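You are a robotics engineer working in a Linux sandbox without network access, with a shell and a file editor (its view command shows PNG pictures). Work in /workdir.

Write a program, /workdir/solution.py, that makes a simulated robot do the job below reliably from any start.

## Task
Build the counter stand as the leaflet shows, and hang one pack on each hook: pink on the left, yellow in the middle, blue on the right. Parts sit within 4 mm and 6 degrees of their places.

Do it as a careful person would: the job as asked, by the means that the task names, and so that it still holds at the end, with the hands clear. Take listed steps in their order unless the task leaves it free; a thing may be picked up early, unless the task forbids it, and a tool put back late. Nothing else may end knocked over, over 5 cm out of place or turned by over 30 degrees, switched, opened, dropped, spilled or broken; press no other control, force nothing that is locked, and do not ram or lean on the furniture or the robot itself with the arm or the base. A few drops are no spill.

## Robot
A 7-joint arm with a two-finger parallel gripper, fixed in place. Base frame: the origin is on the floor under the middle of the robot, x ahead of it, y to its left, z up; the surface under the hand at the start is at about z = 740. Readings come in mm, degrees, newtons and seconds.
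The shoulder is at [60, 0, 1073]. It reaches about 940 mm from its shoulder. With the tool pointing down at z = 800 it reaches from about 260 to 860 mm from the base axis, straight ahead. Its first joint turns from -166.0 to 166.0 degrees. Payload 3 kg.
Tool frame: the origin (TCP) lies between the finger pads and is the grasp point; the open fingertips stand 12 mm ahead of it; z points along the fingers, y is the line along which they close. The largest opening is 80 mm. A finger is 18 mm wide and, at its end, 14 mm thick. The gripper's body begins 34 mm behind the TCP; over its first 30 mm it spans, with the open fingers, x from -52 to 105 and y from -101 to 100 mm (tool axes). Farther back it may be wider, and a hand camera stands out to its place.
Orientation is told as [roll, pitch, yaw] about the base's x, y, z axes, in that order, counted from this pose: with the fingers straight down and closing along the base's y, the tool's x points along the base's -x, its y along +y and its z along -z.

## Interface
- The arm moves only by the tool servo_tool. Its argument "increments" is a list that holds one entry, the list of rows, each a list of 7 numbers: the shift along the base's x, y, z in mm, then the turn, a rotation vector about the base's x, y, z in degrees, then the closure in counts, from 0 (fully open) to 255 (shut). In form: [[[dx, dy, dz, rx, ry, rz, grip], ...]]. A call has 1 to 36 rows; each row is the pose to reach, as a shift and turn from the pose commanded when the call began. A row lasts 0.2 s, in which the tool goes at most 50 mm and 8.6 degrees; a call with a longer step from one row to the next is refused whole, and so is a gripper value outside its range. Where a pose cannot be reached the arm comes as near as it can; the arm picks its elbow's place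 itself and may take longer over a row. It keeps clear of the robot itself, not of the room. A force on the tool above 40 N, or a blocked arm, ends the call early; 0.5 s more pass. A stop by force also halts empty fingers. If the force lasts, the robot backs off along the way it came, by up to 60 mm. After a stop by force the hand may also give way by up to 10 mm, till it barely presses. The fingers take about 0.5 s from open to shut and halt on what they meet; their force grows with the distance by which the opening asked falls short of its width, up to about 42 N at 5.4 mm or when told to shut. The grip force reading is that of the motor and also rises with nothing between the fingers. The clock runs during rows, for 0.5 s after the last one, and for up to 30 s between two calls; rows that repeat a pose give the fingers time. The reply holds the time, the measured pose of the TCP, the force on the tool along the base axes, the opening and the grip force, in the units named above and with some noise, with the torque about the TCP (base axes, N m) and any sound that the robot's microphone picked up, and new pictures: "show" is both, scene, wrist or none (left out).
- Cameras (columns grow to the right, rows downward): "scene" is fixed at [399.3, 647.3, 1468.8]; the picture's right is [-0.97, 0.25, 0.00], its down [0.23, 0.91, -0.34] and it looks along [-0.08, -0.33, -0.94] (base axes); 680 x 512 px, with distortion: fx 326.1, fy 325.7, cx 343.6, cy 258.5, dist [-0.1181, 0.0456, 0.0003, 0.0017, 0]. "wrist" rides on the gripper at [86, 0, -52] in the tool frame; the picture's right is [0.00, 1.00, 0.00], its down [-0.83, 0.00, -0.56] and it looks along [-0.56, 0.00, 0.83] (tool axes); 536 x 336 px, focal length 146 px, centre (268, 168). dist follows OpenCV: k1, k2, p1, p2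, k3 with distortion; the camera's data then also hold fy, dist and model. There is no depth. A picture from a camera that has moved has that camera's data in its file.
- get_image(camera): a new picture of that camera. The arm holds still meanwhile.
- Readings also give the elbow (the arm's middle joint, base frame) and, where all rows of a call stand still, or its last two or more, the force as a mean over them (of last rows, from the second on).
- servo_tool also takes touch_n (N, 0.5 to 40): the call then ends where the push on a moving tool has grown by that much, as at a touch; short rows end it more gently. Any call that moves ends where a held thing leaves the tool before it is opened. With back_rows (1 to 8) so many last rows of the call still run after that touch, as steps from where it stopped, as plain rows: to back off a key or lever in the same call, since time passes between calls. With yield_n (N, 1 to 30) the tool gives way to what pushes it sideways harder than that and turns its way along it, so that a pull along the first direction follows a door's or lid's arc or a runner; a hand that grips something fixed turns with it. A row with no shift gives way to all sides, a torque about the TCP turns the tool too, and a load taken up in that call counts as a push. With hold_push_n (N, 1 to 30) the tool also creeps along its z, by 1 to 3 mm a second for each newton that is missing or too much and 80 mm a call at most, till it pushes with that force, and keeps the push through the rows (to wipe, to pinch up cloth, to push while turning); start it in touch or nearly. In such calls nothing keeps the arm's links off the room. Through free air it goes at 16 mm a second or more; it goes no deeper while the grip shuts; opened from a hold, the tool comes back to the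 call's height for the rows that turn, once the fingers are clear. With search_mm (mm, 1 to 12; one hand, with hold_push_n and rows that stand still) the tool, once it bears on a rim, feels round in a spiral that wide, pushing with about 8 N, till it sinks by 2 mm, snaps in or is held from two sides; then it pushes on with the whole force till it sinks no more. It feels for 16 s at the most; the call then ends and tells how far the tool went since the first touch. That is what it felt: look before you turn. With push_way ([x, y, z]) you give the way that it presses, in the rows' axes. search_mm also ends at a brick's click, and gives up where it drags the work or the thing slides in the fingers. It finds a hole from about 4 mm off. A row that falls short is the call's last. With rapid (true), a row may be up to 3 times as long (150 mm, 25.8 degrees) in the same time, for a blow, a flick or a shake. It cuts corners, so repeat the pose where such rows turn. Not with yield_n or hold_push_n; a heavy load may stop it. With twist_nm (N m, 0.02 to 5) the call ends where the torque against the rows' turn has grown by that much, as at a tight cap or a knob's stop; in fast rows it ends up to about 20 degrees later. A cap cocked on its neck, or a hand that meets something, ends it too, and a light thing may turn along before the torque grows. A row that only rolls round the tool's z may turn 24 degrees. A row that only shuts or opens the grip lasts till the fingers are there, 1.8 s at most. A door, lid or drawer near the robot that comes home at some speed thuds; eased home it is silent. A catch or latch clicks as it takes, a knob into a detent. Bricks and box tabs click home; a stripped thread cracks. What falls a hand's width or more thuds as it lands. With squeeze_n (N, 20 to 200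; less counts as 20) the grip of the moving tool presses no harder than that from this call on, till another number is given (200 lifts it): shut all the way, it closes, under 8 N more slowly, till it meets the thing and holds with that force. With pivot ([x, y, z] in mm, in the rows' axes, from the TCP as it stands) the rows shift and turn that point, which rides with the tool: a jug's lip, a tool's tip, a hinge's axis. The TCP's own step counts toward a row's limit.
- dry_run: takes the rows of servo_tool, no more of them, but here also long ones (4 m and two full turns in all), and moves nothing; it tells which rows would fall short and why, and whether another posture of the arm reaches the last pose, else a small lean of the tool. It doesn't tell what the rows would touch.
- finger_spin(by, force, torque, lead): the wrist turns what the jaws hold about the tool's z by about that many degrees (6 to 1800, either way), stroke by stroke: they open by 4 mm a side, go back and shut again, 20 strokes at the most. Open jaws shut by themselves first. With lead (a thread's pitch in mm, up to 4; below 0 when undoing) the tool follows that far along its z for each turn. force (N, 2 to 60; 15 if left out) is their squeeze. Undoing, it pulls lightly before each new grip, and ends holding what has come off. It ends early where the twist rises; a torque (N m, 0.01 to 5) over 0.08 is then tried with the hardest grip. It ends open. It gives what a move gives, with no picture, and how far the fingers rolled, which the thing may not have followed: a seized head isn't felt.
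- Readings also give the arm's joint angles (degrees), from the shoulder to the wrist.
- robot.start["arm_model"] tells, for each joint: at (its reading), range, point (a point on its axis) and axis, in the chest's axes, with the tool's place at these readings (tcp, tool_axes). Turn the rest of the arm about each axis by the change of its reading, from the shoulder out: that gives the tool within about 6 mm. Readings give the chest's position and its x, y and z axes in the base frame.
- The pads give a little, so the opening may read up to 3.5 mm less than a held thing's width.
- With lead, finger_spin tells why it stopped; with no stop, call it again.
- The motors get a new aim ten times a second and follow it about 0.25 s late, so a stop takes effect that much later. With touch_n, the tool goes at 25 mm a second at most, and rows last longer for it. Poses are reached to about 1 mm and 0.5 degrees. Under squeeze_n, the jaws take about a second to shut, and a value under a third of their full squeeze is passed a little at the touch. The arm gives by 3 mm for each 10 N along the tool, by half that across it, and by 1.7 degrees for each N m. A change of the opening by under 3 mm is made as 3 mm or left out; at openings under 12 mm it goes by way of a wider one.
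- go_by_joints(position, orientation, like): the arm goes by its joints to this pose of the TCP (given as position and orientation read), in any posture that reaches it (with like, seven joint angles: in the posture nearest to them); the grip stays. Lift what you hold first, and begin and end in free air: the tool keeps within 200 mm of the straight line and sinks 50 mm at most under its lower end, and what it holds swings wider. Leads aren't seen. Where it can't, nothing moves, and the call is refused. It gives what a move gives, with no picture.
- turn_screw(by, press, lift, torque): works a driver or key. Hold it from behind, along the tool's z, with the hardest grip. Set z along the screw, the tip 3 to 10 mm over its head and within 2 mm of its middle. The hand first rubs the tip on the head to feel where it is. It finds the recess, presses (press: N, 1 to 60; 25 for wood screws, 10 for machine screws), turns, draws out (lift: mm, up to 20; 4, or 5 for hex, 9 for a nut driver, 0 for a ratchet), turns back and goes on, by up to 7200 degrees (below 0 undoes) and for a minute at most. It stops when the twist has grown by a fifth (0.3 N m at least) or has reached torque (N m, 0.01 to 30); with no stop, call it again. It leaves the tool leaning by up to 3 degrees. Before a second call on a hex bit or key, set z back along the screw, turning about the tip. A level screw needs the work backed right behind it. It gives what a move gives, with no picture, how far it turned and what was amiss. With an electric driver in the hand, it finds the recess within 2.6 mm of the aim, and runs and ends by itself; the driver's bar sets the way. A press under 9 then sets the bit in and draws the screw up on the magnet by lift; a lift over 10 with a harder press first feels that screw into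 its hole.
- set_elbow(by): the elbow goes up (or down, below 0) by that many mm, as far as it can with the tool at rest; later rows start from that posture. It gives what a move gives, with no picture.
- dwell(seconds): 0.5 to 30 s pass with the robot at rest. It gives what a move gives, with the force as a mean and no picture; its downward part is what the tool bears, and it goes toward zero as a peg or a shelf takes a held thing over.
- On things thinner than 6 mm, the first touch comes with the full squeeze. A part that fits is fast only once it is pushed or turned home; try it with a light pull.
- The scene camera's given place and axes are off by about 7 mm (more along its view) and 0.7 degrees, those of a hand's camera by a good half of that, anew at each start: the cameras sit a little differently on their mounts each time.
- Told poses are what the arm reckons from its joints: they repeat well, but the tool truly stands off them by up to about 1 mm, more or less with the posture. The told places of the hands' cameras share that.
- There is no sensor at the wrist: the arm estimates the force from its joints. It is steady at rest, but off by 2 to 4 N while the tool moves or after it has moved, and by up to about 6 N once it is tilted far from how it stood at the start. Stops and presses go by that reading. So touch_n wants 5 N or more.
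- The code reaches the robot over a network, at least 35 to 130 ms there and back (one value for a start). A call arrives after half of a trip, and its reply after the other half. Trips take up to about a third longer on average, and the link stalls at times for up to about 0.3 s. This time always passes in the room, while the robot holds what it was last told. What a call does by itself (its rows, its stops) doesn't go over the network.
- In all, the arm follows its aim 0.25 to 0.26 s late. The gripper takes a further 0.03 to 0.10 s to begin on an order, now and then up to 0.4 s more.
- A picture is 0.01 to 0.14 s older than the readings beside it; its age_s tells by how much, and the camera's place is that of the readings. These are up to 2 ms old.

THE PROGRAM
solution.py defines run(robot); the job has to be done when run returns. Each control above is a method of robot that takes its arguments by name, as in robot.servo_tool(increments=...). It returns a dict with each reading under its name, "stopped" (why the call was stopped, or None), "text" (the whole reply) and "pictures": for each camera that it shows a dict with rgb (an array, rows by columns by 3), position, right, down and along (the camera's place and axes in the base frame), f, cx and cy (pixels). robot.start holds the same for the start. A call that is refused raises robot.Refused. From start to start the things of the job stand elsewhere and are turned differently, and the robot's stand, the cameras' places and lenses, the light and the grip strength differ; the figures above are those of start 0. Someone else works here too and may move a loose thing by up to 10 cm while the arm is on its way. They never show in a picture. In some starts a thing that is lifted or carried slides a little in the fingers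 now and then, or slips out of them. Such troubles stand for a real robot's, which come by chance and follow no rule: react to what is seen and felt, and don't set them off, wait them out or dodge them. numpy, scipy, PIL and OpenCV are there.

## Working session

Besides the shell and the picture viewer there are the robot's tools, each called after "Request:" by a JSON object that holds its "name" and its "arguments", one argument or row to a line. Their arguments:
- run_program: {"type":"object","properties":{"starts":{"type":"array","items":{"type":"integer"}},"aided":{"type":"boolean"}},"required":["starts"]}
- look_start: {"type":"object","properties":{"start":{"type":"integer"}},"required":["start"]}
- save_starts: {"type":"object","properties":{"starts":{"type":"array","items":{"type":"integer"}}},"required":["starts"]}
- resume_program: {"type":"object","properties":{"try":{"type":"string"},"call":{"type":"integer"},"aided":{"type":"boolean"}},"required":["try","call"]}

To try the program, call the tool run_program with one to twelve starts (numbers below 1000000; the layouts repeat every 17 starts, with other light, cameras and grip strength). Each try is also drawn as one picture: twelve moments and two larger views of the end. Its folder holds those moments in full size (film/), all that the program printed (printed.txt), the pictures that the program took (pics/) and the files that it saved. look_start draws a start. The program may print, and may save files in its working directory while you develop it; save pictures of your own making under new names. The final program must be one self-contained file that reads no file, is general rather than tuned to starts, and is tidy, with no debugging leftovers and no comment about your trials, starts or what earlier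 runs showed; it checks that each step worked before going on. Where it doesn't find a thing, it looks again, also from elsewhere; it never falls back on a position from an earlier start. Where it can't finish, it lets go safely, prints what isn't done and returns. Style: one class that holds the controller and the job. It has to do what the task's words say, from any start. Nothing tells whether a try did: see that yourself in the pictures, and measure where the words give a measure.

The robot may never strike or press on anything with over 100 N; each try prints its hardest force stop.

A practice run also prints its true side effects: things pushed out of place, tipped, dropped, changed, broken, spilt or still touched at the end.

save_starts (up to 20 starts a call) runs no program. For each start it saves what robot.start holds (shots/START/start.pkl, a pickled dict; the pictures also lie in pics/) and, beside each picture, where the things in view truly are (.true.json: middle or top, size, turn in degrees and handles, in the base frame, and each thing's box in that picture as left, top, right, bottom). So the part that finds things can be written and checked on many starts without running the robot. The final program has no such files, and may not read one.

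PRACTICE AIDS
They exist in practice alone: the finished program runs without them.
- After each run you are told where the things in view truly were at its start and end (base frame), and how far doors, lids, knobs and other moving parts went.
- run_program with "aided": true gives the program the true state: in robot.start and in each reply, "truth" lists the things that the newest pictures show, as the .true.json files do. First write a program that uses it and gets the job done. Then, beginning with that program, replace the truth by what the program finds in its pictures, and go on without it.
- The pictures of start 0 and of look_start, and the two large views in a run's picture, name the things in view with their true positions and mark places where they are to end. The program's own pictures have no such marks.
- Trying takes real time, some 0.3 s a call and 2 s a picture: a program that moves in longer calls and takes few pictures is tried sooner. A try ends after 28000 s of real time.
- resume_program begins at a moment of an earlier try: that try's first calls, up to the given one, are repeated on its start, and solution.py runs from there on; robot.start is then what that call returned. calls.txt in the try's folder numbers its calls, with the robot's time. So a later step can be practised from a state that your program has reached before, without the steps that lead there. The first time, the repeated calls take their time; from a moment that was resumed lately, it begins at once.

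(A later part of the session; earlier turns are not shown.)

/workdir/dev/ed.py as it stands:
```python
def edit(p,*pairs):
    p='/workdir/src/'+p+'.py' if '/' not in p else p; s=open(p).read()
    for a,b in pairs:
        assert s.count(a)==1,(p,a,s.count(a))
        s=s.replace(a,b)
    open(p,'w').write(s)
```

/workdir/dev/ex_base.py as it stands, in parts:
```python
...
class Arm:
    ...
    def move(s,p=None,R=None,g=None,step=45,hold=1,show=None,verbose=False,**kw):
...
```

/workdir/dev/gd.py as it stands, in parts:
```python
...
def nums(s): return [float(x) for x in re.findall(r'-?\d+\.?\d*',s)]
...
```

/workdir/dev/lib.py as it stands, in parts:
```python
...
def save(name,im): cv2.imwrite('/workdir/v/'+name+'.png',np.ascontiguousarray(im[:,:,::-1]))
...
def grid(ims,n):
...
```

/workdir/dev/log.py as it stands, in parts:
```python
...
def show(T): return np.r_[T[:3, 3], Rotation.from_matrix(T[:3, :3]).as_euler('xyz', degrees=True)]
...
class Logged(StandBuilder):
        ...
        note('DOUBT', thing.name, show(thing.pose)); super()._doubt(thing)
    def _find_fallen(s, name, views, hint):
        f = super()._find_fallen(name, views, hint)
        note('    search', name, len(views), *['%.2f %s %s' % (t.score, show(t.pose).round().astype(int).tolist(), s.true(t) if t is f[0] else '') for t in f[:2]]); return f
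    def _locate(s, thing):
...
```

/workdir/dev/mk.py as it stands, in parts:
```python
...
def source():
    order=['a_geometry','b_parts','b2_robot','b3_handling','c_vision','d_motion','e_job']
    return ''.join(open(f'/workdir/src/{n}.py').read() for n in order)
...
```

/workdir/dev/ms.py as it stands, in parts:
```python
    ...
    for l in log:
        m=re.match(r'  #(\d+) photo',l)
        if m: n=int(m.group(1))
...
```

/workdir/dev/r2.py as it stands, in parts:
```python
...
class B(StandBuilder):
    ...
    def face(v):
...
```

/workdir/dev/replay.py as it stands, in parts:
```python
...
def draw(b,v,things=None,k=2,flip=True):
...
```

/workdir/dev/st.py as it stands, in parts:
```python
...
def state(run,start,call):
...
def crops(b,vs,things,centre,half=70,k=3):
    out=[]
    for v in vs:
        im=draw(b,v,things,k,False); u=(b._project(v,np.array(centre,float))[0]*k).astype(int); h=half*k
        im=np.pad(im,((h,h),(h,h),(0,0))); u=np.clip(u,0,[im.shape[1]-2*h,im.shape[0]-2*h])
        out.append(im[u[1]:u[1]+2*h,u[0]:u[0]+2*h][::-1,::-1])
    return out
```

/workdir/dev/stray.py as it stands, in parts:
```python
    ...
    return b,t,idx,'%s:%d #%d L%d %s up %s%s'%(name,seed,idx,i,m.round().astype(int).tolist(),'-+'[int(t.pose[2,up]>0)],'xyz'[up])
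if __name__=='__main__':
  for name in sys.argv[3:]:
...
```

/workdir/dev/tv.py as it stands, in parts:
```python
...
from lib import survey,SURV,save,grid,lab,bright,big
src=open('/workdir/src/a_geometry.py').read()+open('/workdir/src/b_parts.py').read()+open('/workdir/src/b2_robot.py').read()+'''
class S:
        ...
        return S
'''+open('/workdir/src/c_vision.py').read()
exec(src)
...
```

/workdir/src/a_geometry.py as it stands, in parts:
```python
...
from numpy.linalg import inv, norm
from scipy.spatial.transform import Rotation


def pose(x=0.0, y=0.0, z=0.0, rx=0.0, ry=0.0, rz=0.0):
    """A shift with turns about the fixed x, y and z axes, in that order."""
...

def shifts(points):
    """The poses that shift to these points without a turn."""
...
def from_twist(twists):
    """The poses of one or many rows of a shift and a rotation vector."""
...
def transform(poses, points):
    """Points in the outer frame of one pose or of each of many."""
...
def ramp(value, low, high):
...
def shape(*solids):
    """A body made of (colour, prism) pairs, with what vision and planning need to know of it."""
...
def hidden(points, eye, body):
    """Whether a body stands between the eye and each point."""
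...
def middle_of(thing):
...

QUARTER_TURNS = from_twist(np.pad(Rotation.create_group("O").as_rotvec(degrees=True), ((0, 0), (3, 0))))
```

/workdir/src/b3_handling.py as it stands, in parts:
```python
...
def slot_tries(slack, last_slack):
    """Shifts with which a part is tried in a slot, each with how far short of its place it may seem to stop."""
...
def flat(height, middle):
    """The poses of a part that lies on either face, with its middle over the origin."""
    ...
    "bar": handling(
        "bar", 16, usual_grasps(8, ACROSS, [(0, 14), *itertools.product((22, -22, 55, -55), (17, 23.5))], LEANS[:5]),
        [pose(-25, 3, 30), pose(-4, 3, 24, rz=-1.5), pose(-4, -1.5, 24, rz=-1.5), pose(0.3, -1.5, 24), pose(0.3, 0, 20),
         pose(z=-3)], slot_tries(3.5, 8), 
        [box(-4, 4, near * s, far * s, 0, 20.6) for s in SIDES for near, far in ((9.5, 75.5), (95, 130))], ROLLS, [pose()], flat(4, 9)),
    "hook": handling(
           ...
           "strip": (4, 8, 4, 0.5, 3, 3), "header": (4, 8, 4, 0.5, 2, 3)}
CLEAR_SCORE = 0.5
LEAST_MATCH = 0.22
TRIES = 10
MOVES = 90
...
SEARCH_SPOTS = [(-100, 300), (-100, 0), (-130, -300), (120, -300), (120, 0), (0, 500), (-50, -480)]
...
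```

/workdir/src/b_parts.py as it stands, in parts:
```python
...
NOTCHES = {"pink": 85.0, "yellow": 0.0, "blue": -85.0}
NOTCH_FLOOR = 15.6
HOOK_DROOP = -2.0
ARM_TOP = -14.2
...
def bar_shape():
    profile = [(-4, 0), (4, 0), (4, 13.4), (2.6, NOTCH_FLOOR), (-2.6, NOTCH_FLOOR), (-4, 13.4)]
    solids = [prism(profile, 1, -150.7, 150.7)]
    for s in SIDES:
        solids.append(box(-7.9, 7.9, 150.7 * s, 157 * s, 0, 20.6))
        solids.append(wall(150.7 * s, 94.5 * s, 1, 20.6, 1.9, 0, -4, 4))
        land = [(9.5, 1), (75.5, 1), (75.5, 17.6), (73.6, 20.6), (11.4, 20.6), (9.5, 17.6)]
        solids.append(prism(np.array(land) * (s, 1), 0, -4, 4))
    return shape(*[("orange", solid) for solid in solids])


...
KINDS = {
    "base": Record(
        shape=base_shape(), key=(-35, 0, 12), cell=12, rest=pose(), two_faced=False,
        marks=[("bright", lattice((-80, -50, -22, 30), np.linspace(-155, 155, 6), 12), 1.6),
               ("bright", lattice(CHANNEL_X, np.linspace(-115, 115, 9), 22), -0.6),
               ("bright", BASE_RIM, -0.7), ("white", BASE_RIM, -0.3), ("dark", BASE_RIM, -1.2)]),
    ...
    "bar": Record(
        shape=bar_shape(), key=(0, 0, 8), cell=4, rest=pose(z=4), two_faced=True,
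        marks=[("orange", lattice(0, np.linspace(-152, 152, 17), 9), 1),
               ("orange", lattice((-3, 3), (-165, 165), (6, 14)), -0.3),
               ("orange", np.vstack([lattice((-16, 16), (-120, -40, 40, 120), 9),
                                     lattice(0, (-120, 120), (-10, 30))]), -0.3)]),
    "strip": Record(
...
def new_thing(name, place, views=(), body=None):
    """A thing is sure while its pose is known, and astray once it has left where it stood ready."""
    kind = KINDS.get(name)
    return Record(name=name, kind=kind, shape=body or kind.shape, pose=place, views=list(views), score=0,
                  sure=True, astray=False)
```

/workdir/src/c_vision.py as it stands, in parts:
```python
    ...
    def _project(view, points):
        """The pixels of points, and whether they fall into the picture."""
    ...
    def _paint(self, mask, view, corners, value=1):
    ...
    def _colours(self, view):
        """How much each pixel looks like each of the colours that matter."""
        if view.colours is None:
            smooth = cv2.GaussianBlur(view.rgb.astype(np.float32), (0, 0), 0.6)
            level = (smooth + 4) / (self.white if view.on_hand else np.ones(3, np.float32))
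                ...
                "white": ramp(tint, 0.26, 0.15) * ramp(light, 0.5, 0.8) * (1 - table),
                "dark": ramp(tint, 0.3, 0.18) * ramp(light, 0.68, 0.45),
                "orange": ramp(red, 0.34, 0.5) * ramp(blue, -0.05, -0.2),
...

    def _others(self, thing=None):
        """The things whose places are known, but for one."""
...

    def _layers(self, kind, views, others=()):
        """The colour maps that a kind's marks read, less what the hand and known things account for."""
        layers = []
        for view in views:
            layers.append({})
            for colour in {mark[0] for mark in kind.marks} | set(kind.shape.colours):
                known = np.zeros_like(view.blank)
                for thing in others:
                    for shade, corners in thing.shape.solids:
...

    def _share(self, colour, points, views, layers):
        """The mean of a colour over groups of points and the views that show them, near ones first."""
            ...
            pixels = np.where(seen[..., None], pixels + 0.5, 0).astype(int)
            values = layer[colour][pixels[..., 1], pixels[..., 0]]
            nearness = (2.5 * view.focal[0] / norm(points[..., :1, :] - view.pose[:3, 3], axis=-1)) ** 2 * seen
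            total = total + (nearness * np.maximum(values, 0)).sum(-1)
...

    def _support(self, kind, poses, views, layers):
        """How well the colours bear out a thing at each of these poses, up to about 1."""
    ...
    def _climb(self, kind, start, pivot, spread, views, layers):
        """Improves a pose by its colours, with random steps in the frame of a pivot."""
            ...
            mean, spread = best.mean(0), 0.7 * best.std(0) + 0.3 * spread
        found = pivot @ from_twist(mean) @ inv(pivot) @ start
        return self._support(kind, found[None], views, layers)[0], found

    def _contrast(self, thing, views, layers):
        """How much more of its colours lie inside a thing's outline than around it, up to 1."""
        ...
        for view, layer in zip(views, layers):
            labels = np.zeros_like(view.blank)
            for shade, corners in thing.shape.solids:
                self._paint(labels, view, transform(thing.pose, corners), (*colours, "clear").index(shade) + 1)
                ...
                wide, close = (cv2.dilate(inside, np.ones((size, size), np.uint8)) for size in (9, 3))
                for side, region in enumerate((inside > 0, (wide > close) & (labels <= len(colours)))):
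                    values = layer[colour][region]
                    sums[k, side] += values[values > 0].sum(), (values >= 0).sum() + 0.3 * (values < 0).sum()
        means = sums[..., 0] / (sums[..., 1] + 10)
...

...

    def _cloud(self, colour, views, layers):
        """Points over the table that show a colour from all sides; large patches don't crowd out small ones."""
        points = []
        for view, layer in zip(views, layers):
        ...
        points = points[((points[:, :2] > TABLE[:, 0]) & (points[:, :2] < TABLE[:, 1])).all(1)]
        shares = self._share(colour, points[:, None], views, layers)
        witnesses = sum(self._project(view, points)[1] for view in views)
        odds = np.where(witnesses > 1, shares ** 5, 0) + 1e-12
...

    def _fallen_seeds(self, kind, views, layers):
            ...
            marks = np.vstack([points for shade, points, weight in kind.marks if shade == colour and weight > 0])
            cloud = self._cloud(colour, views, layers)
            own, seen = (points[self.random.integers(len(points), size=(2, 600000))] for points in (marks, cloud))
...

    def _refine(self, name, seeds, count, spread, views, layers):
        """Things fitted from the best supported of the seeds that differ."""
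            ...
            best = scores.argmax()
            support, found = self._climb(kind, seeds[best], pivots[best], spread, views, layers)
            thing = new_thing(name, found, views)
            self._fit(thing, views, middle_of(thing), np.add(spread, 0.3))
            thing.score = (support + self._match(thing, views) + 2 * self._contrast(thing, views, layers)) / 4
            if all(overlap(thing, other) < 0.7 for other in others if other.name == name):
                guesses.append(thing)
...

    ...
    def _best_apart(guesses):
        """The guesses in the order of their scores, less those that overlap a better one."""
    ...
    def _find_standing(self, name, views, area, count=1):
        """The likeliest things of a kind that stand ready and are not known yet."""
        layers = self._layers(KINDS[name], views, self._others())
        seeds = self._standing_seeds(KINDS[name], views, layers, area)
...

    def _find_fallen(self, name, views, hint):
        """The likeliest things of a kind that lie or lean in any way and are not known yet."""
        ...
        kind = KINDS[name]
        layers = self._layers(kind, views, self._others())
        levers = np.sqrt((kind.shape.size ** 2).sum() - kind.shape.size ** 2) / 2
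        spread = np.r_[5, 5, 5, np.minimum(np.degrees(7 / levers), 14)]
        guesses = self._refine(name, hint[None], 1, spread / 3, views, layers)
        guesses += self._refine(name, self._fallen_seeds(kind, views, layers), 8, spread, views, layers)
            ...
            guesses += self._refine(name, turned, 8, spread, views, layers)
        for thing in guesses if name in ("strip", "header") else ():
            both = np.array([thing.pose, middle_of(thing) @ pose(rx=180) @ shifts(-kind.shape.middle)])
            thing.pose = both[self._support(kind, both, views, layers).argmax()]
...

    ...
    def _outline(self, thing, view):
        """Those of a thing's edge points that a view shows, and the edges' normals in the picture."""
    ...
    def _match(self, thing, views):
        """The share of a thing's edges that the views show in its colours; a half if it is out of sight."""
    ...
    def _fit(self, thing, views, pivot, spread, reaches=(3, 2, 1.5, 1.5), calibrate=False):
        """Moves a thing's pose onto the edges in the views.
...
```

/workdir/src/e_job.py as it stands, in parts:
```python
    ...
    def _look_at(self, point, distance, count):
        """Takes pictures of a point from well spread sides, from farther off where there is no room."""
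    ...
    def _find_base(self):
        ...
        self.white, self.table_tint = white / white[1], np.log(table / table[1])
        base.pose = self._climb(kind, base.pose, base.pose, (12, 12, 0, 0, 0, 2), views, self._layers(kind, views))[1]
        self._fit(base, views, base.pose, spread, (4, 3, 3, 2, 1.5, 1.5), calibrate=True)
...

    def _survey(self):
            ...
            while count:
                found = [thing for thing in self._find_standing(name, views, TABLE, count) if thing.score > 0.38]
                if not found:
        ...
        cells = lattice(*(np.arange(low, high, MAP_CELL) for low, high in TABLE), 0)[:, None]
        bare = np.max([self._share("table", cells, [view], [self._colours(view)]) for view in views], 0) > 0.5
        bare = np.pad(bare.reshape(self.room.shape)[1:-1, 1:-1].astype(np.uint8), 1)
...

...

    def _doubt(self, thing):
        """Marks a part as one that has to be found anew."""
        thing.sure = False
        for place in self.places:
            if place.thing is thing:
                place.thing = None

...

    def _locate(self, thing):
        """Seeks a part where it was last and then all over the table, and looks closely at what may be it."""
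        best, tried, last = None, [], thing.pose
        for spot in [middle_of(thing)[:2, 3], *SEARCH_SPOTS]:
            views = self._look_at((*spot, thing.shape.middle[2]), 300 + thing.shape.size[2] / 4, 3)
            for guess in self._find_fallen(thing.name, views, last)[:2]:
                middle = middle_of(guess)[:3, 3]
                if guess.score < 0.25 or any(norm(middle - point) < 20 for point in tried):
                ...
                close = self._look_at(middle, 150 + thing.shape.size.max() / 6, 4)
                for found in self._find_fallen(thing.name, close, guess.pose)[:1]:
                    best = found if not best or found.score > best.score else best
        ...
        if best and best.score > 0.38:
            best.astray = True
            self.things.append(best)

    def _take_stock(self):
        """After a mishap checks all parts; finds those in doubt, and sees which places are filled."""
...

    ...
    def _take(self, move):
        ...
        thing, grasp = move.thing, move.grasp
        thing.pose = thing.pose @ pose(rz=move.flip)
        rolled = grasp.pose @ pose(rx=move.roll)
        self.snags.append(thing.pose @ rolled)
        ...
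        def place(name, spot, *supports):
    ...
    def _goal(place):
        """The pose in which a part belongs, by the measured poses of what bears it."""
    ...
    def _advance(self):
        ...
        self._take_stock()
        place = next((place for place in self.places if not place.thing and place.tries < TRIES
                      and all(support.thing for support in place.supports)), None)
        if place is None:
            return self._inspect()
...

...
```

```bash
cd /workdir/dev; ./py <<'E'
from ed import edit
edit('b_parts',
("NOTCH_FLOOR = 15.6\n","BAR_HEIGHT = 22.0\nNOTCH_FLOOR = 17.0\n"),
("(4, 13.4), (2.6, NOTCH_FLOOR), (-2.6, NOTCH_FLOOR), (-4, 13.4)]","(4, 14.8), (2.6, NOTCH_FLOOR), (-2.6, NOTCH_FLOOR), (-4, 14.8)]"),
("157 * s, 0, 20.6))","157 * s, 0, BAR_HEIGHT))"),
("94.5 * s, 1, 20.6, 1.9","94.5 * s, 1, BAR_HEIGHT, 1.9"),
("(75.5, 17.6), (73.6, 20.6), (11.4, 20.6), (9.5, 17.6)]","(75.5, 19), (73.6, BAR_HEIGHT), (11.4, BAR_HEIGHT), (9.5, 19)]"),
("key=(0, 0, 8), cell=4, rest=pose(z=4)","key=(0, 0, 9), cell=4, rest=pose(z=4)"),
("np.linspace(-152, 152, 17), 9), 1)","np.linspace(-152, 152, 17), 10), 1)"),
("(-165, 165), (6, 14))","(-165, 165), (7, 15))"),
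("(-120, -40, 40, 120), 9),","(-120, -40, 40, 120), 10),"),
("(-120, 120), (-10, 30))","(-120, 120), (-10, 32))"),
('''    return Record(name=name, kind=kind, shape=body or kind.shape, pose=place, views=list(views), score=0,
                  sure=True, astray=False)''','''    return Record(name=name, kind=kind, shape=body or kind.shape, pose=place, origin=place, views=list(views), score=0,
                  sure=True, astray=False)'''),
)
edit('b3_handling',
("[(0, 14), *itertools.product((22, -22, 55, -55), (17, 23.5))]","[(0, 15), *itertools.product((22, -22, 55, -55), (18, 24.5))]"),
("far * s, 0, 20.6)","far * s, 0, BAR_HEIGHT)"),
("flat(4, 9)","flat(4, 10)"),
("[pose(-25, 3, 30), pose(-4, 3, 24, rz=-1.5), pose(-4, -1.5, 24, rz=-1.5), pose(0.3, -1.5, 24), pose(0.3, 0, 20),","[pose(-25, 3, 29), pose(-4, 3, 23, rz=-1.5), pose(-4, -1.5, 23, rz=-1.5), pose(0.3, -1.5, 23), pose(0.3, 0, 19),"),
("pose(z=-3)], slot_tries(3.5, 8)","pose(z=-4)], slot_tries(3, 7)"),
)
edit('c_vision',
('''    def _layers(self, kind, views, others=()):
        """The colour maps that a kind's marks read, less what the hand and known things account for."""
        layers = []
        for view in views:
            layers.append({})
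            for colour in {mark[0] for mark in kind.marks} | set(kind.shape.colours):
                known = np.zeros_like(view.blank)
''','''    def _depths(self, view, things):
        """How far from the camera each pixel shows one of these things."""
        depths = np.full(view.blank.shape, np.inf)
        for thing in things:
            for (shade, corners), planes in zip(thing.shape.solids, thing.shape.planes @ inv(thing.pose) @ view.pose):
                mask, front = np.zeros_like(view.blank), planes[planes[:, 3] > 0]
                self._paint(mask, view, transform(thing.pose, corners))
                if shade != "clear" and len(front) and mask.any():
                    pixels = cv2.findNonZero(mask)[:, 0]
                    slopes = (pixels - view.centre) / view.focal @ front[:, :2].T + front[:, 2]
                    spots = pixels[:, 1], pixels[:, 0]
                    depths[spots] = np.minimum(depths[spots], (front[:, 3] / np.maximum(-slopes, 1e-3)).max(1))
        return depths

    def _layers(self, views, others):
        """For each view the depth of known things, and the colours less what these and the hand account for."""
        layers = []
        for view in views:
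            layers.append({"depth": self._depths(view, others) + 3})
            for colour in self._colours(view):
                known = np.zeros_like(view.blank)
'''),
('''            values = layer[colour][pixels[..., 1], pixels[..., 0]]
''','''            spots = pixels[..., 1], pixels[..., 0]
            behind = (points - view.pose[:3, 3]) @ view.pose[:3, 2] > layer["depth"][spots]
            values = np.where(behind, -1, layer[colour][spots])
'''),
('''            labels = np.zeros_like(view.blank)
            for shade''','''            labels, behind = np.zeros_like(view.blank), self._depths(view, [thing]) > layer["depth"]
            for shade'''),
('''                for side, region in enumerate((inside > 0, (wide > close) & (labels <= len(colours)))):
                    values = layer[colour][region]
''','''                shown = np.where(behind & (inside > 0), -1, layer[colour])
                for side, region in enumerate((inside > 0, (wide > close) & (labels <= len(colours)))):
                    values = shown[region]
'''),
("layers = self._layers(KINDS[name], views, self._others())","layers = self._layers(views, self._others())"),
("layers = self._layers(kind, views, self._others())","layers = self._layers(views, self._others())"),
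("    def _find_fallen(self, name, views, hint):","    def _find_fallen(self, name, views, hints):"),
("guesses = self._refine(name, hint[None], 1, spread / 3, views, layers)","guesses = self._refine(name, np.array(hints), 2, spread / 3, views, layers)"),
)
edit('e_job',
("self._layers(kind, views))[1]","self._layers(views, []))[1]"),
("[view], [self._colours(view)])","[view], self._layers([view], []))"),
('''        best, tried, last = None, [], thing.pose
        for spot in [middle_of(thing)[:2, 3], *SEARCH_SPOTS]:
            views = self._look_at((*spot, thing.shape.middle[2]), 300 + thing.shape.size[2] / 4, 3)
            for guess in self._find_fallen(thing.name, views, last)[:2]:
''','''        best, tried, last = None, [], middle_of(thing)[:3, 3]
        hints = [thing.pose, thing.origin, *(self._goal(place) for place in self._open() if place.name == thing.name)]
        spots = [(*spot, thing.shape.middle[2]) for spot in (last[:2], *SEARCH_SPOTS)]
        for spot in [last] * int(last[2] > spots[0][2] + 40) + spots:
            views = self._look_at(spot, 300 + thing.shape.size[2] / 4, 3)
            for guess in self._find_fallen(thing.name, views, hints)[:2]:
'''),
("self._find_fallen(thing.name, close, guess.pose)","self._find_fallen(thing.name, close, [guess.pose, *hints])"),
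("            best.astray = True\n","            best.astray, best.origin = True, best.pose\n"),
('''        for place in self.places:
            if not place.thing and all(support.thing for support in place.supports):
                place.thing = next(''','''        for place in self._open():
            place.thing = next('''),
('''    def _doubt(self, thing):''','''    def _open(self):
        """The places, in their order, that are empty and could bear a part."""
        return (place for place in self.places if not place.thing and all(support.thing for support in place.supports))

    def _doubt(self, thing):'''),
('''        place = next((place for place in self.places if not place.thing and place.tries < TRIES
                      and all(support.thing for support in place.supports)), None)
''','''        place = next((place for place in self._open() if place.tries < TRIES), None)
'''),
('''        thing.pose = thing.pose @ pose(rz=move.flip)
        rolled''','''        thing.origin = thing.pose = thing.pose @ pose(rz=move.flip)
        rolled'''),
("            best.astray, best.origin = True, best.pose\n","            best.astray = True\n"),
)
edit('/workdir/dev/log.py',("def _find_fallen(s, name, views, hint):\n        f = super()._find_fallen(name, views, hint)","def _find_fallen(s, name, views, hints):\n        f = super()._find_fallen(name, views, hints)"))
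E
cat > srch.py <<'E'
"""re-runs every logged search of some runs offline"""
from st import *
import warnings; warnings.simplefilter('ignore')
def searches(run,start):
    L=open('/workdir/runs/%03d_start%d/log.txt'%(run,start)).read().split('\n'); ph=[]; key=None
    for l in L:
        m=re.match(r'  #(\d+) photo',l)
        if m: ph.append(int(m.group(1)))
        if l.startswith('LOCATE'): key=int(l.split()[-1])
        if l.startswith('    search'):
            w=l.split(); yield key,w[1],ph[-int(w[2]):],(nums(l[l.index(w[2]+' ')+2:].split('|')[0])[:7] if len(w)>3 else None)
def truth_of(b,n,th):
    c=transform(b.frame@th.pose,th.shape.middle[None])[0]
    T=sorted(b.t[n][2].get('truth',[]),key=lambda t:norm(t['centre']-c))[:1]
    return ' '.join('| err %s tilt %s'%((t['centre']-c)@b.frame[:3,:3],t['tilt']) for t in T if norm(t['centre']-c)<60)
if __name__=='__main__':
  only=[a for a in sys.argv[1:] if ':' not in a]
  for a in sys.argv[1:]:
    if ':' not in a: continue
    run,start=map(int,a.split(':')); prev=None
    for key,name,ph,old in searches(run,start):
        if only and name not in only or len(ph)<4 and 'far' not in only: prev=old; continue
        b=state(run,start,key); vs=[b.at(n) for n in ph]; t=time.time()
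        lost=next(x for x in b.things if not x.sure and x.name==name)
        hints=[pose(*prev[1:])] if len(ph)==4 and prev else []
        hints+=[lost.pose,*(b._goal(p) for p in b._open() if p.name==name)]
        f=b._find_fallen(name,vs,hints); prev=old
        print(a,ph[0],name,'old',old and '%.2f %s'%(old[0],[int(x) for x in old[1:]]),'new',*['%.2f %s %s'%(x.score,show(x.pose).round().astype(int).tolist(),truth_of(b,ph[-1],x)) for x in f[:1]],'2nd %.2f'%f[1].score if len(f)>1 else '','%.0fs'%(time.time()-t),flush=True)
E
(OMP_NUM_THREADS=1 python3 srch.py 15:13 > /tmp/a.txt 2>&1 &  OMP_NUM_THREADS=1 python3 srch.py 15:6 15:9 15:14 > /tmp/b.txt 2>&1; wait); cat /tmp/a.txt /tmp/b.txt | sed 's/, /,/g; s/  */ /g'
```

```text
15:13 44 bar old 0.85 [121,-77,1,0,0,4] new 0.84 [122,-77,-1,0,1,-176] | err [ 0.1 0.4 -0.6] tilt 0 2s
15:13 102 strip old 0.97 [-142,79,1,-177,-89,-168] new 0.97 [-142,79,1,-177,-89,-168] 2s
15:13 188 strip old 0.91 [36,159,18,-78,-82,-85] new 0.91 [36,159,18,77,82,95] 2s
15:13 222 strip old 0.94 [8,155,300,-38,-90,98] new 0.94 [8,155,300,-38,-90,97] 2nd 0.46 2s
15:13 252 strip old 0.56 [-106,2,36,-179,-42,0] new 0.57 [-107,-21,38,179,-36,1] 2nd 0.55 2s
15:13 283 strip old 0.59 [-104,1,36,-179,-46,0] new 0.88 [-100,0,14,0,6,0] 2nd 0.55 2s
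15:13 314 strip old 0.59 [-104,2,37,-180,-45,0] new 0.90 [-100,1,14,0,6,0] 2nd 0.60 2s
15:13 399 hook old 0.70 [-123,-324,24,90,59,-2] new 0.61 [-145,-319,58,-127,-75,-154] | err [ 8. -3.3 20.2] tilt 0 2nd 0.48 1s
15:13 436 blue old 0.32 [126,395,106,-159,-6,100] new 0.68 [36,-145,305,81,89,-107] | err [ 0.1 1. -0.1] tilt 90 2nd 0.30 1s
15:13 453 blue old 0.90 [37,-138,306,-175,-90,176] new 0.90 [37,-137,306,178,90,-2] | err [ 0.1 -0.5 -1.3] tilt 90 2nd 0.43 1s
15:13 469 hook old 0.69 [-48,-284,15,126,45,60] new 0.69 [-49,-284,16,121,45,61] | err [ -9.3 10.1 -27.4] tilt 90 1s
15:13 589 hook old 0.70 [-42,-283,8,91,0,17] new 0.71 [-42,-283,8,91,0,17] | err [ 0.7 0.2 -0.2] tilt 90 2nd 0.45 2s
15:13 619 hook old 0.67 [-96,-297,12,172,30,77] new 0.67 [-96,-299,6,5,89,-88] | err [ 0.6 -0.8 0.1] tilt 90 2nd 0.49 2s
15:13 648 pink old 0.96 [32,-139,306,-175,89,5] new 0.96 [32,-139,306,-172,89,9] | err [ 1. 0.6 -0.2] tilt 91 2nd 0.46 2s
15:13 665 hook old 0.68 [-95,-300,18,174,21,72] new 0.71 [-96,-300,7,-51,79,35] | err [ 4.5 2.3 -0.3] tilt 90 2nd 0.42 2s
15:13 698 hook old 0.67 [-95,-296,11,169,24,73] new 0.69 [-95,-297,5,-37,76,47] | err [4.3 1.6 2.3] tilt 90 2nd 0.25 2s
15:13 729 hook old 0.77 [-94,-294,3,-24,68,63] new 0.75 [-94,-296,5,-34,75,53] | err [3.5 1.9 2.3] tilt 90 1s
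15:13 758 hook old 0.69 [-95,-299,6,18,88,-75] new 0.71 [-95,-297,5,-33,71,51] | err [5. 3.1 2. ] tilt 90 2nd 0.38 1s
15:13 823 hook old 0.79 [-11,-425,39,0,-1,0] new 0.80 [-11,-425,39,0,-1,0] | err [ 0.5 -0.7 0.6] tilt 2 2nd 0.39 2s
15:6 47 bar old 0.72 [-210,10,1,0,1,0] new 0.70 [-211,10,0,0,2,0] | err [0.7 0.9 0.3] tilt 0 2nd 0.24 2s
15:6 247 bar old 0.87 [-77,268,18,-179,82,90] new 0.85 [-77,268,22,179,-69,-90] | err [-0.6 0.2 -2.3] tilt 90 2nd 0.30 2s
15:6 285 bar old 0.88 [-80,270,19,179,-80,-88] new 0.87 [-80,271,21,179,-73,-89] | err [-0.4 0.6 -1.5] tilt 90 2nd 0.42 2s
15:6 324 bar old 0.87 [-81,270,19,179,-79,-88] new 0.87 [-82,271,20,179,-75,-88] | err [ 0.1 0.1 -1.1] tilt 90 2nd 0.37 2s
15:9 96 bar old 0.79 [-165,198,3,2,68,-92] new 0.78 [-165,199,2,2,66,-92] | err [ 0.2 0. -1.9] tilt 90 2nd 0.26 2s
15:9 133 bar old 0.79 [-165,199,10,178,72,84] new 0.76 [-165,199,3,2,67,-92] | err [ 0.4 0. -2.2] tilt 90 2nd 0.25 2s
15:9 170 bar old 0.79 [1,131,302,-179,-87,89] new 0.76 [2,130,303,176,87,-93] | err [-0. -0.3 0.2] tilt 90 2s
15:9 309 yellow old 0.54 [-44,1,21,0,-1,0] new 0.56 [-44,1,21,0,1,180] | err [0.1 0.3 0.2] tilt 1 2nd 0.17 1s
15:9 345 bar old 0.81 [-66,576,-1,0,2,-87] new 0.80 [-66,576,-2,0,3,-87] | err [ 0.3 -0.1 0.9] tilt 0 2s
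15:9 463 pink old 0.93 [-143,-247,33,-179,69,-179] new 0.93 [-143,-247,33,-179,69,-179] | err [-0.1 -0.5 0.6] tilt 112 2s
15:9 504 pink old 0.92 [14,108,305,-103,89,17] new 0.92 [14,107,305,101,-89,-161] | err [ 0.1 -0.3 0.7] tilt 90 2nd 0.51 2s
15:9 551 yellow old 0.63 [-47,0,143,0,-1,0] new 0.66 [-47,0,143,0,-1,0] | err [-0.2 0.1 0.6] tilt 1 2nd 0.25 1s
15:14 33 strip old 0.90 [-62,344,9,0,70,90] new 0.93 [-62,344,9,0,70,90] | err [ -0.4 -55.9 3.1] tilt 0 2nd 0.41 2s
15:14 93 header old 0.69 [-241,-139,-2,0,0,180] new 0.70 [-241,-139,-2,0,0,180] 2nd 0.27 2s
15:14 109 strip old 0.92 [-61,344,8,0,71,90] new 0.92 [-61,344,8,0,71,90] | err [ -0.8 -56. 4. ] tilt 0 2nd 0.58 2s
15:14 153 strip old 0.92 [21,139,299,-139,-90,139] new 0.92 [21,139,299,-147,-90,147] 2nd 0.26 2s
```

```bash
cd /workdir/dev; ./py <<'E'
from srch import *
ims=[]
for key,n,P in ((392,399,[-123,-324,24,90,59,-2]),(461,469,[-49,-284,16,121,45,61]),(660,665,[-96,-300,7,-51,79,35])):
    b=state(15,13,key); ph=[k for k in b.photos if k>=n][:4]; vs=[b.at(k) for k in ph]
    th=new_thing('hook',pose(*P)); tr=[(t['name'],transform(inv(b.frame),np.array([t['centre']]))[0].round(),t['size'],t['yaw'],t['tilt']) for t in b.t[ph[-1]][2]['truth'] if 'hook' in t['name'] and t['tilt']>8]; print(tr)
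    ims+=crops(b,vs,[th],tr[0][1] if tr else P[:3],50,3)
lib.save('a',lib.grid(ims,4))
E
```

```text
[('display hook', array([ -67., -291.,    8.]), [18.0, 69.0, 37.0], 75.0, 90)]
[('display hook', array([ -67., -291.,    8.]), [18.0, 69.0, 37.0], 75.0, 90)]
[('display hook', array([ -95., -300.,   33.]), [18.0, 69.0, 37.0], -138.0, 90)]
```

View /workdir/v/a.png

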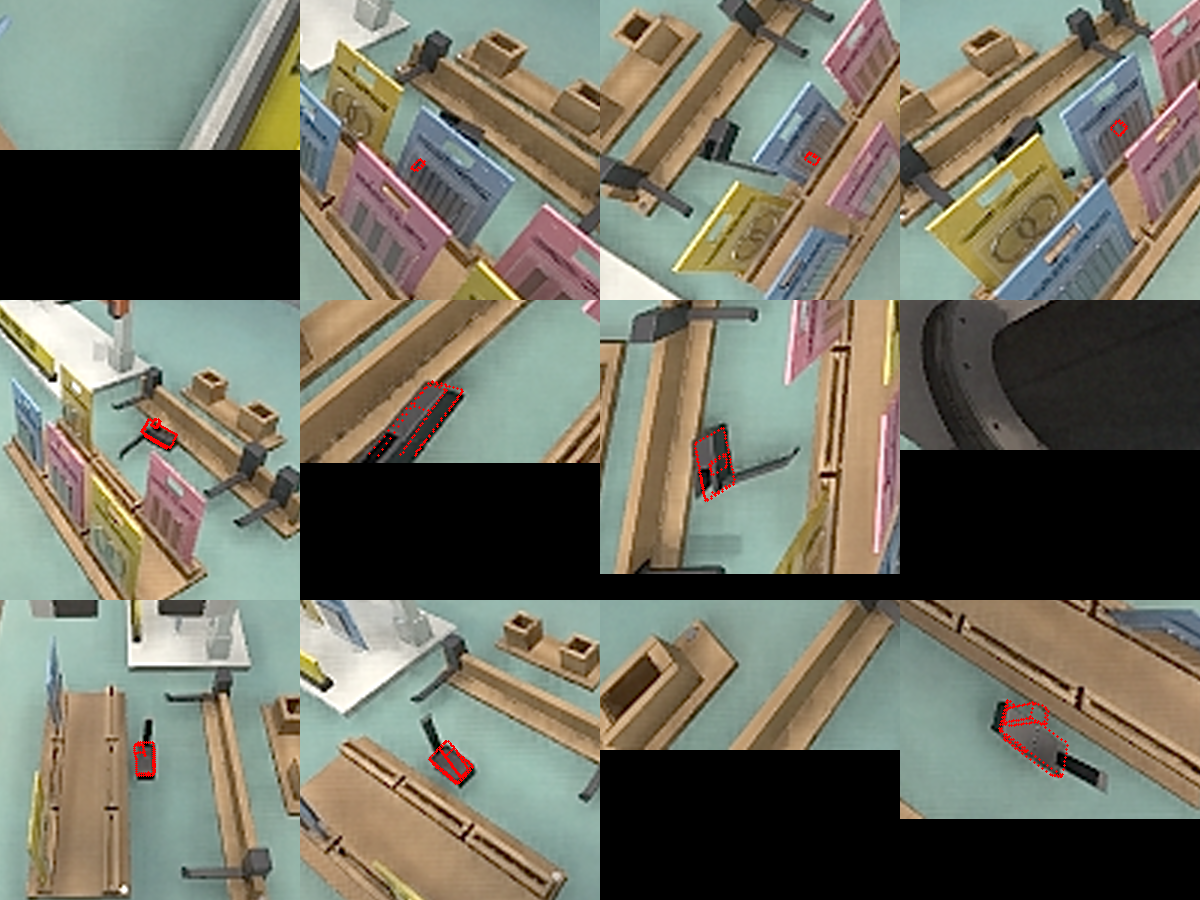

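```bash
cd /workdir/dev; ./py <<'E'
from srch import *
s=KINDS['hook'].shape
print(len(s.points), np.histogram(s.points[:,0],bins=[-62,-54,-40,-20,-8,8])[0])
b=state(15,13,461); v=b.at([k for k in b.photos if k>=469][2]); th=new_thing('hook',pose(-49,-284,16,121,45,61))
idx,px,nr=b._outline(th,v); print(len(idx),np.histogram(s.points[idx,0],bins=[-62,-54,-40,-20,-8,8])[0])
pts=transform(th.pose,s.points); print(pts[s.points[:,0]<-50].mean(0))
for body in (th,*b._others(th)):
    h=hidden(pts,v.pose[:3,3],body)
    if h.any(): print(body.name,show(body.pose),h.sum(),(h&(s.points[:,0]<-9)).sum())
E
```

```text
264 [ 38  12  20  12 182]
115 [28  0  0  0 87]
[ -76.5 -308.3   61. ]
hook [ -49. -284.   16.  121.   45.   61.] 103 21
```

```bash
cd /workdir/dev; ./py <<'E'
from ed import edit
edit('/workdir/dev/st.py',("        im=np.pad(im,((h,h),(h,h),(0,0))); u=np.clip(u,0,[im.shape[1]-2*h,im.shape[0]-2*h])","        im=np.pad(im,((h,h),(h,h),(0,0))); u=np.clip(u,0,[im.shape[1]-2*h-1,im.shape[0]-2*h-1]) if b._project(v,np.array(centre,float))[1] else np.zeros(2,int)"),
("im=draw(b,v,things,k,False);","im=draw(b,v,things,k,False) if things!='dark' else lib.big((b._colours(v)[things][...,None]*np.ones(3)*255).astype(np.uint8),k);"))
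from srch import *
ims=[]
for st,key,n,nm,P,c in ((13,657,665,'hook',[-96,-300,7,-51,79,35],(-95,-300,25)),(9,88,96,'bar',[-165,199,2,2,66,-92],(-150,190,8))):
    b=state(15,st,key); b.things=[t for t in b.things if t.name!=nm or norm(t.pose[:3,3]-P[:3])>30]; ph=[k for k in b.photos if k>=n][:4]; vs=[b.at(k) for k in ph]
    th=new_thing(nm,pose(*P))
    ims+=crops(b,vs,[th],c,30,5)
    if nm=='hook': ims+=crops(b,vs,'dark',c,30,5)
    print([(v.pose[:3,3]).round().tolist() for v in vs])
lib.save('a',lib.grid(ims,4))
E
```

```text
[[-126.0, -550.0, 398.0], [-215.0, -545.0, 370.0], [-172.0, -402.0, 370.0], [-74.0, -470.0, 398.0]]
[[-29.0, 189.0, 161.0], [-166.0, 52.0, 162.0], [-231.0, 152.0, 199.0], [-284.0, 257.0, 161.0]]
```

View /workdir/v/a.png

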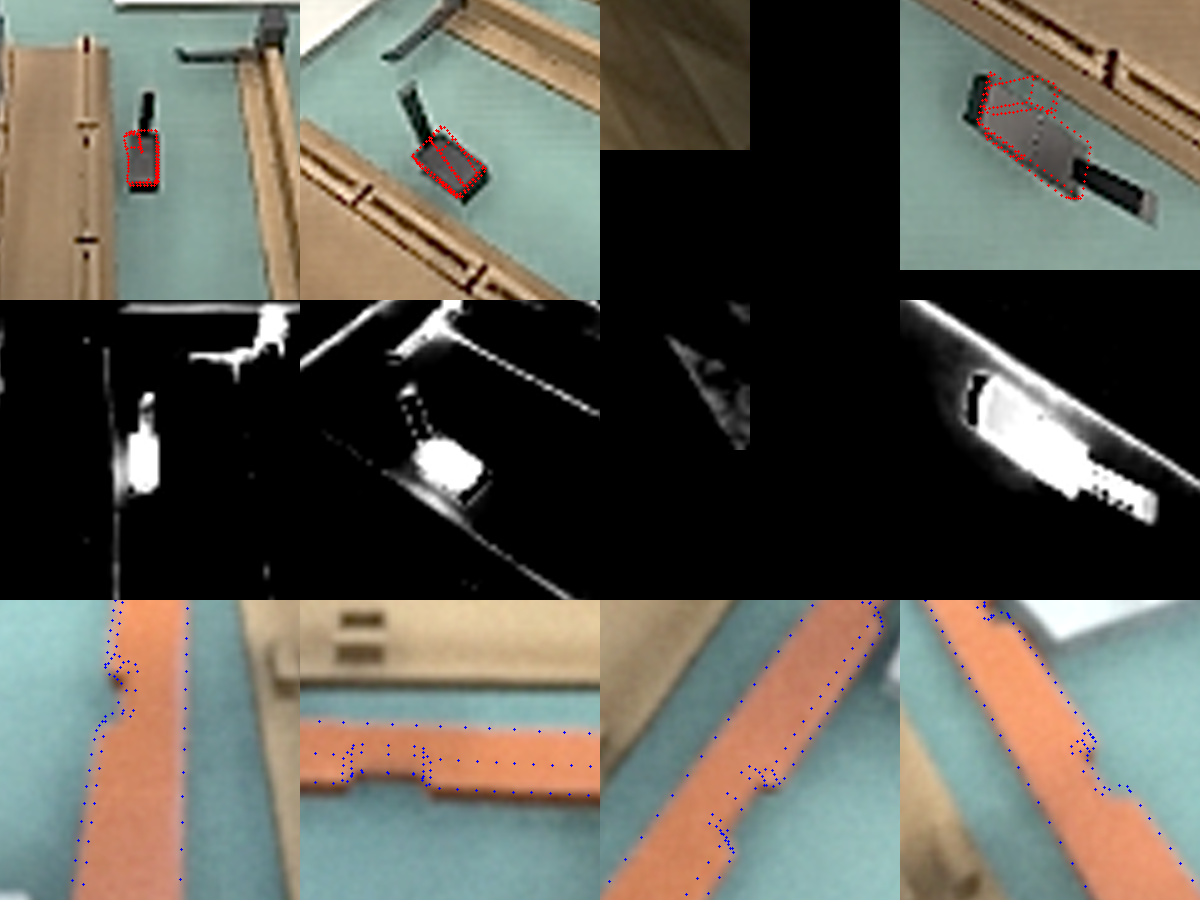

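```bash
cd /workdir/dev; ./py <<'E'
from ed import edit
edit('a_geometry',
("from scipy.spatial.transform import Rotation\n","from scipy.spatial import cKDTree\nfrom scipy.spatial.transform import Rotation\n"),
('''

QUARTER_TURNS =''','''

def levelled(thing):
    """The pose of a long thing once it has rolled onto its nearest face."""
    axis = thing.shape.size.argmax()
    _, first, second = np.roll(thing.pose[2, :3], -axis)
    roll = (np.degrees(np.arctan2(second, first)) + 45) % 90 - 45
    return middle_of(thing) @ from_twist(roll * np.eye(6)[3 + axis]) @ shifts(-thing.shape.middle)


QUARTER_TURNS ='''))
edit('c_vision',
('''"dark": ramp(tint, 0.3, 0.18) * ramp''','''"dark": ramp(tint * ramp(light, -0.1, 0.35), 0.3, 0.18) * ramp'''),
('''        found = pivot @ from_twist(mean) @ inv(pivot) @ start
        return self._support(kind, found[None], views, layers)[0], found
''','''        return pivot @ from_twist(mean) @ inv(pivot) @ start
'''),
('''    def _cloud(self, colour, views, layers):
        """Points over the table that show a colour from all sides; large patches don't crowd out small ones."""
''','''    def _cloud(self, colour, reach, views, layers):
        """Points within reach of a support that show a colour from all sides, in small patches as in large ones."""
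'''),
('''        shares = self._share(colour, points[:, None], views, layers)
        witnesses''','''        props = cKDTree(np.vstack([transform(thing.pose, thing.shape.points[::4]) for thing in self._others()]))
        points = points[np.minimum(points[:, 2] - 20, props.query(points)[0]) < reach]
        shares = self._share(colour, points[:, None], views, layers)
        witnesses'''),
("self._cloud(colour, views, layers)","self._cloud(colour, 0.8 * kind.shape.size.max(), views, layers)"),
('''    def _refine(self, name''','''    def _weigh(self, name, start, spread, views, layers):
        """A thing that is fitted to the edges from a pose, with its score."""
        thing = new_thing(name, start, views)
        self._fit(thing, views, middle_of(thing), np.add(spread, 0.3))
        support = self._support(thing.kind, thing.pose[None], views, layers)[0]
        thing.score = (support + self._match(thing, views) + 2 * self._contrast(thing, views, layers)) / 4
        return thing

    def _refine(self, name'''),
('''            support, found = self._climb(kind, seeds[best], pivots[best], spread, views, layers)
            thing = new_thing(name, found, views)
            self._fit(thing, views, middle_of(thing), np.add(spread, 0.3))
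            thing.score = (support + self._match(thing, views) + 2 * self._contrast(thing, views, layers)) / 4
''','''            found = self._climb(kind, seeds[best], pivots[best], spread, views, layers)
            thing = self._weigh(name, found, spread, views, layers)
'''),
('''        for thing in guesses if name in ("strip", "header") else ():
''','''        for thing in self._best_apart(guesses)[:2] if name in ("bar", "upright") else ():
            guesses.append(self._weigh(name, levelled(thing), spread / 6, views, layers))
            guesses[-1].score += 0.03
        for thing in guesses if name in ("strip", "header") else ():
'''),
)
edit('e_job',("self._layers(views, []))[1]","self._layers(views, []))"))
s=open('/workdir/src/e_job.py').read()
a=s.index('    def _locate(self, thing):'); b=s.index('    def _take_stock(self):')
new='''    def _sightings(self, thing):
        """Seeks a part where it was last and then all over the table; yields what a close look finds."""
        last, tried = middle_of(thing)[:3, 3], []
        hints = [thing.pose, thing.origin, *(self._goal(place) for place in self._open() if place.name == thing.name)]
        spots = [(*spot, thing.shape.middle[2]) for spot in (last[:2], *SEARCH_SPOTS)]
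        for spot in [last] * int(last[2] > spots[0][2] + 40) + spots:
            guesses = self._find_fallen(thing.name, self._look_at(spot, 300 + thing.shape.size[2] / 4, 3), hints)[:2]
            while guesses:
                guess = guesses.pop(0)
                middle = middle_of(guess)[:3, 3]
                if guess.score < 0.25 or any(norm(middle - point) < 20 for point in tried):
                    continue
                tried.append(middle)
                thing.pose = guess.pose
                views = self._look_at(middle, 150 + thing.shape.size.max() / 6, 4)
                for found in self._find_fallen(thing.name, views, [guess.pose, *hints])[:1]:
                    if norm(middle_of(found)[:3, 3] - middle) < 35:
                        yield found
                    elif found.score > FAIR_SCORE:
                        guesses.insert(0, found)

    def _locate(self, thing):
        """Replaces a doubted part by its first clear sighting, or else by the best one if that is fair."""
        best = None
        for found in self._sightings(thing):
            best = found if not best or found.score > best.score else best
            if best.score > CLEAR_SCORE:
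                break
        self.things = [other for other in self.things if other is not thing]
        if best and best.score > FAIR_SCORE:
            best.astray = True
            self.things.append(best)

'''
open('/workdir/src/e_job.py','w').write(s[:a]+new+s[b:])
edit('e_job',("thing.score > 0.38]","thing.score > FAIR_SCORE]"))
edit('b3_handling',("CLEAR_SCORE = 0.5\n","CLEAR_SCORE = 0.5\nFAIR_SCORE = 0.38\n"))
E
(OMP_NUM_THREADS=1 python3 srch.py 15:13 hook far > /tmp/a.txt 2>&1 &  OMP_NUM_THREADS=1 python3 srch.py 15:6 15:9 bar > /tmp/b.txt 2>&1; wait); cat /tmp/a.txt /tmp/b.txt | sed 's/, /,/g; s/  */ /g'
./py <<'E'
from srch import *
b=state(15,13,244); vs=views(b,252,262)[:4]; L=b._layers(vs,b._others())
for P in (pose(-100,-1,22,0,-12,180),pose(-99,0,16),pose(-99,0,22),pose(-107,-21,38,179,-36,1)):
    t=b._weigh('strip',P,(2,2,2,1,4,1),vs,L); print(show(t.pose),'%.2f sup %.2f/%.2f match %.2f con %.2f'%(t.score,b._support(t.kind,P[None],vs,L)[0],b._support(t.kind,t.pose[None],vs,L)[0],b._match(t,vs),b._contrast(t,vs,L)))
E
```

```text
15:13 393 hook old 0.40 [-302,-273,207,179,8,101] new 0.54 [-39,-293,11,-67,78,42] | err [-23.9 4.7 -29.3] tilt 90 2nd 0.48 2s
15:13 399 hook old 0.70 [-123,-324,24,90,59,-2] new 0.59 [-149,-308,61,-41,-34,102] | err [13.2 10.3 5.6] tilt 0 2nd 0.56 2s
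15:13 462 hook old 0.47 [-250,-490,208,57,49,-31] new 0.75 [-41,-282,7,90,1,16] | err [-0.2 -1.2 0.7] tilt 90 2nd 0.44 1s
15:13 469 hook old 0.69 [-48,-284,15,126,45,60] new 0.77 [-41,-282,7,90,-2,16] | err [-0.2 -1.1 1.5] tilt 90 2nd 0.60 1s
15:13 582 hook old 0.46 [-84,-494,237,103,-45,-49] new 0.49 [-45,-200,260,119,37,-138] 2nd 0.43 1s
15:13 589 hook old 0.70 [-42,-283,8,91,0,17] new 0.77 [-42,-283,8,90,0,17] | err [ 0.7 0.2 -0.2] tilt 90 2s
15:13 613 hook old 0.38 [-132,-463,224,-60,19,151] new 0.55 [183,85,57,-79,-59,-60] 2nd 0.49 2s
15:13 619 hook old 0.67 [-96,-297,12,172,30,77] new 0.71 [-96,-299,6,1,88,-92] | err [ 0.5 -0.8 0.2] tilt 90 2nd 0.54 2s
15:13 658 hook old 0.51 [-146,-495,231,49,28,178] new 0.66 [-95,-298,7,-118,89,149] | err [ 0.2 -0.8 -0.8] tilt 90 2nd 0.53 2s
15:13 665 hook old 0.68 [-95,-300,18,174,21,72] new 0.75 [-96,-298,4,16,90,-76] | err [ 0.5 -0.6 1.6] tilt 90 2nd 0.59 2s
15:13 692 hook old 0.52 [-128,-513,239,-136,-58,-86] new 0.68 [-95,-298,6,-116,90,151] | err [-0.1 -0.4 -0.3] tilt 90 2nd 0.50 1s
15:13 698 hook old 0.67 [-95,-296,11,169,24,73] new 0.77 [-95,-298,4,16,89,-77] | err [-0.1 -1.9 1.9] tilt 90 2nd 0.62 2s
15:13 723 hook old 0.50 [-154,-495,229,-85,17,134] new 0.67 [-95,-299,6,40,90,-53] | err [ 0. -0.4 -0.2] tilt 90 2nd 0.53 1s
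15:13 729 hook old 0.77 [-94,-294,3,-24,68,63] new 0.69 [-95,-300,9,159,58,68] | err [ 5.5 13.6 1.9] tilt 90 2nd 0.56 2s
15:13 752 hook old 0.49 [-142,-479,236,-166,-63,-65] new 0.67 [-95,-298,6,-135,90,132] | err [-0.2 -0.8 -0.4] tilt 90 2nd 0.46 1s
15:13 758 hook old 0.69 [-95,-299,6,18,88,-75] new 0.73 [-95,-299,6,16,88,-77] | err [ 0. -1. 0.3] tilt 90 2nd 0.55 2s
15:13 816 hook old 0.47 [-70,-521,290,51,-20,-45] new 0.81 [-10,-425,40,-1,-2,0] | err [ 0. -0.5 0.7] tilt 2 2nd 0.32 1s
15:13 823 hook old 0.79 [-11,-425,39,0,-1,0] new 0.80 [-11,-425,38,0,-1,0] | err [ 0.3 -0.7 1.2] tilt 2 2nd 0.58 2s
15:6 47 bar old 0.72 [-210,10,1,0,1,0] new 0.70 [-211,10,-1,0,2,0] | err [0.7 1. 0.4] tilt 0 2nd 0.23 3s
15:6 247 bar old 0.87 [-77,268,18,-179,82,90] new 0.86 [-77,269,15,1,-88,89] | err [-0.5 0.2 0.6] tilt 90 2nd 0.28 3s
15:6 285 bar old 0.88 [-80,270,19,179,-80,-88] new 0.87 [-80,271,15,2,-88,89] | err [-0.5 0.6 0.6] tilt 90 2nd 0.46 3s
15:6 324 bar old 0.87 [-81,270,19,179,-79,-88] new 0.85 [-82,271,15,4,-89,88] | err [ 0. -0.2 0.5] tilt 90 2nd 0.38 3s
15:9 96 bar old 0.79 [-165,198,3,2,68,-92] new 0.76 [-165,200,5,165,87,72] | err [0.4 0. 0.7] tilt 90 2nd 0.26 2s
15:9 133 bar old 0.79 [-165,199,10,178,72,84] new 0.77 [-165,200,5,163,87,70] | err [0.4 0. 0.6] tilt 90 2nd 0.26 3s
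15:9 170 bar old 0.79 [1,131,302,-179,-87,89] new 0.77 [1,130,302,168,89,-101] | err [ 0.1 -0.4 0.4] tilt 90 2s
15:9 345 bar old 0.81 [-66,576,-1,0,2,-87] new 0.80 [-66,576,-2,0,3,-87] | err [ 0.3 -0.1 1. ] tilt 0 2s
[-100.2   -1.6   21.4    0.5  -11.3 -179.9] 0.58 sup 0.75/0.73 match 0.36 con 0.61
[-99.2   0.6  14.   -0.2  -0.4  -0. ] 0.86 sup 0.72/0.70 match 0.92 con 0.91
[-99.2   1.4  16.6   1.5  -0.3  -0.1] 0.78 sup 0.51/0.70 match 0.73 con 0.85
[-107.5  -21.    38.4  179.5  -37.4    0.4] 0.57 sup 0.80/0.82 match 0.60 con 0.42
```

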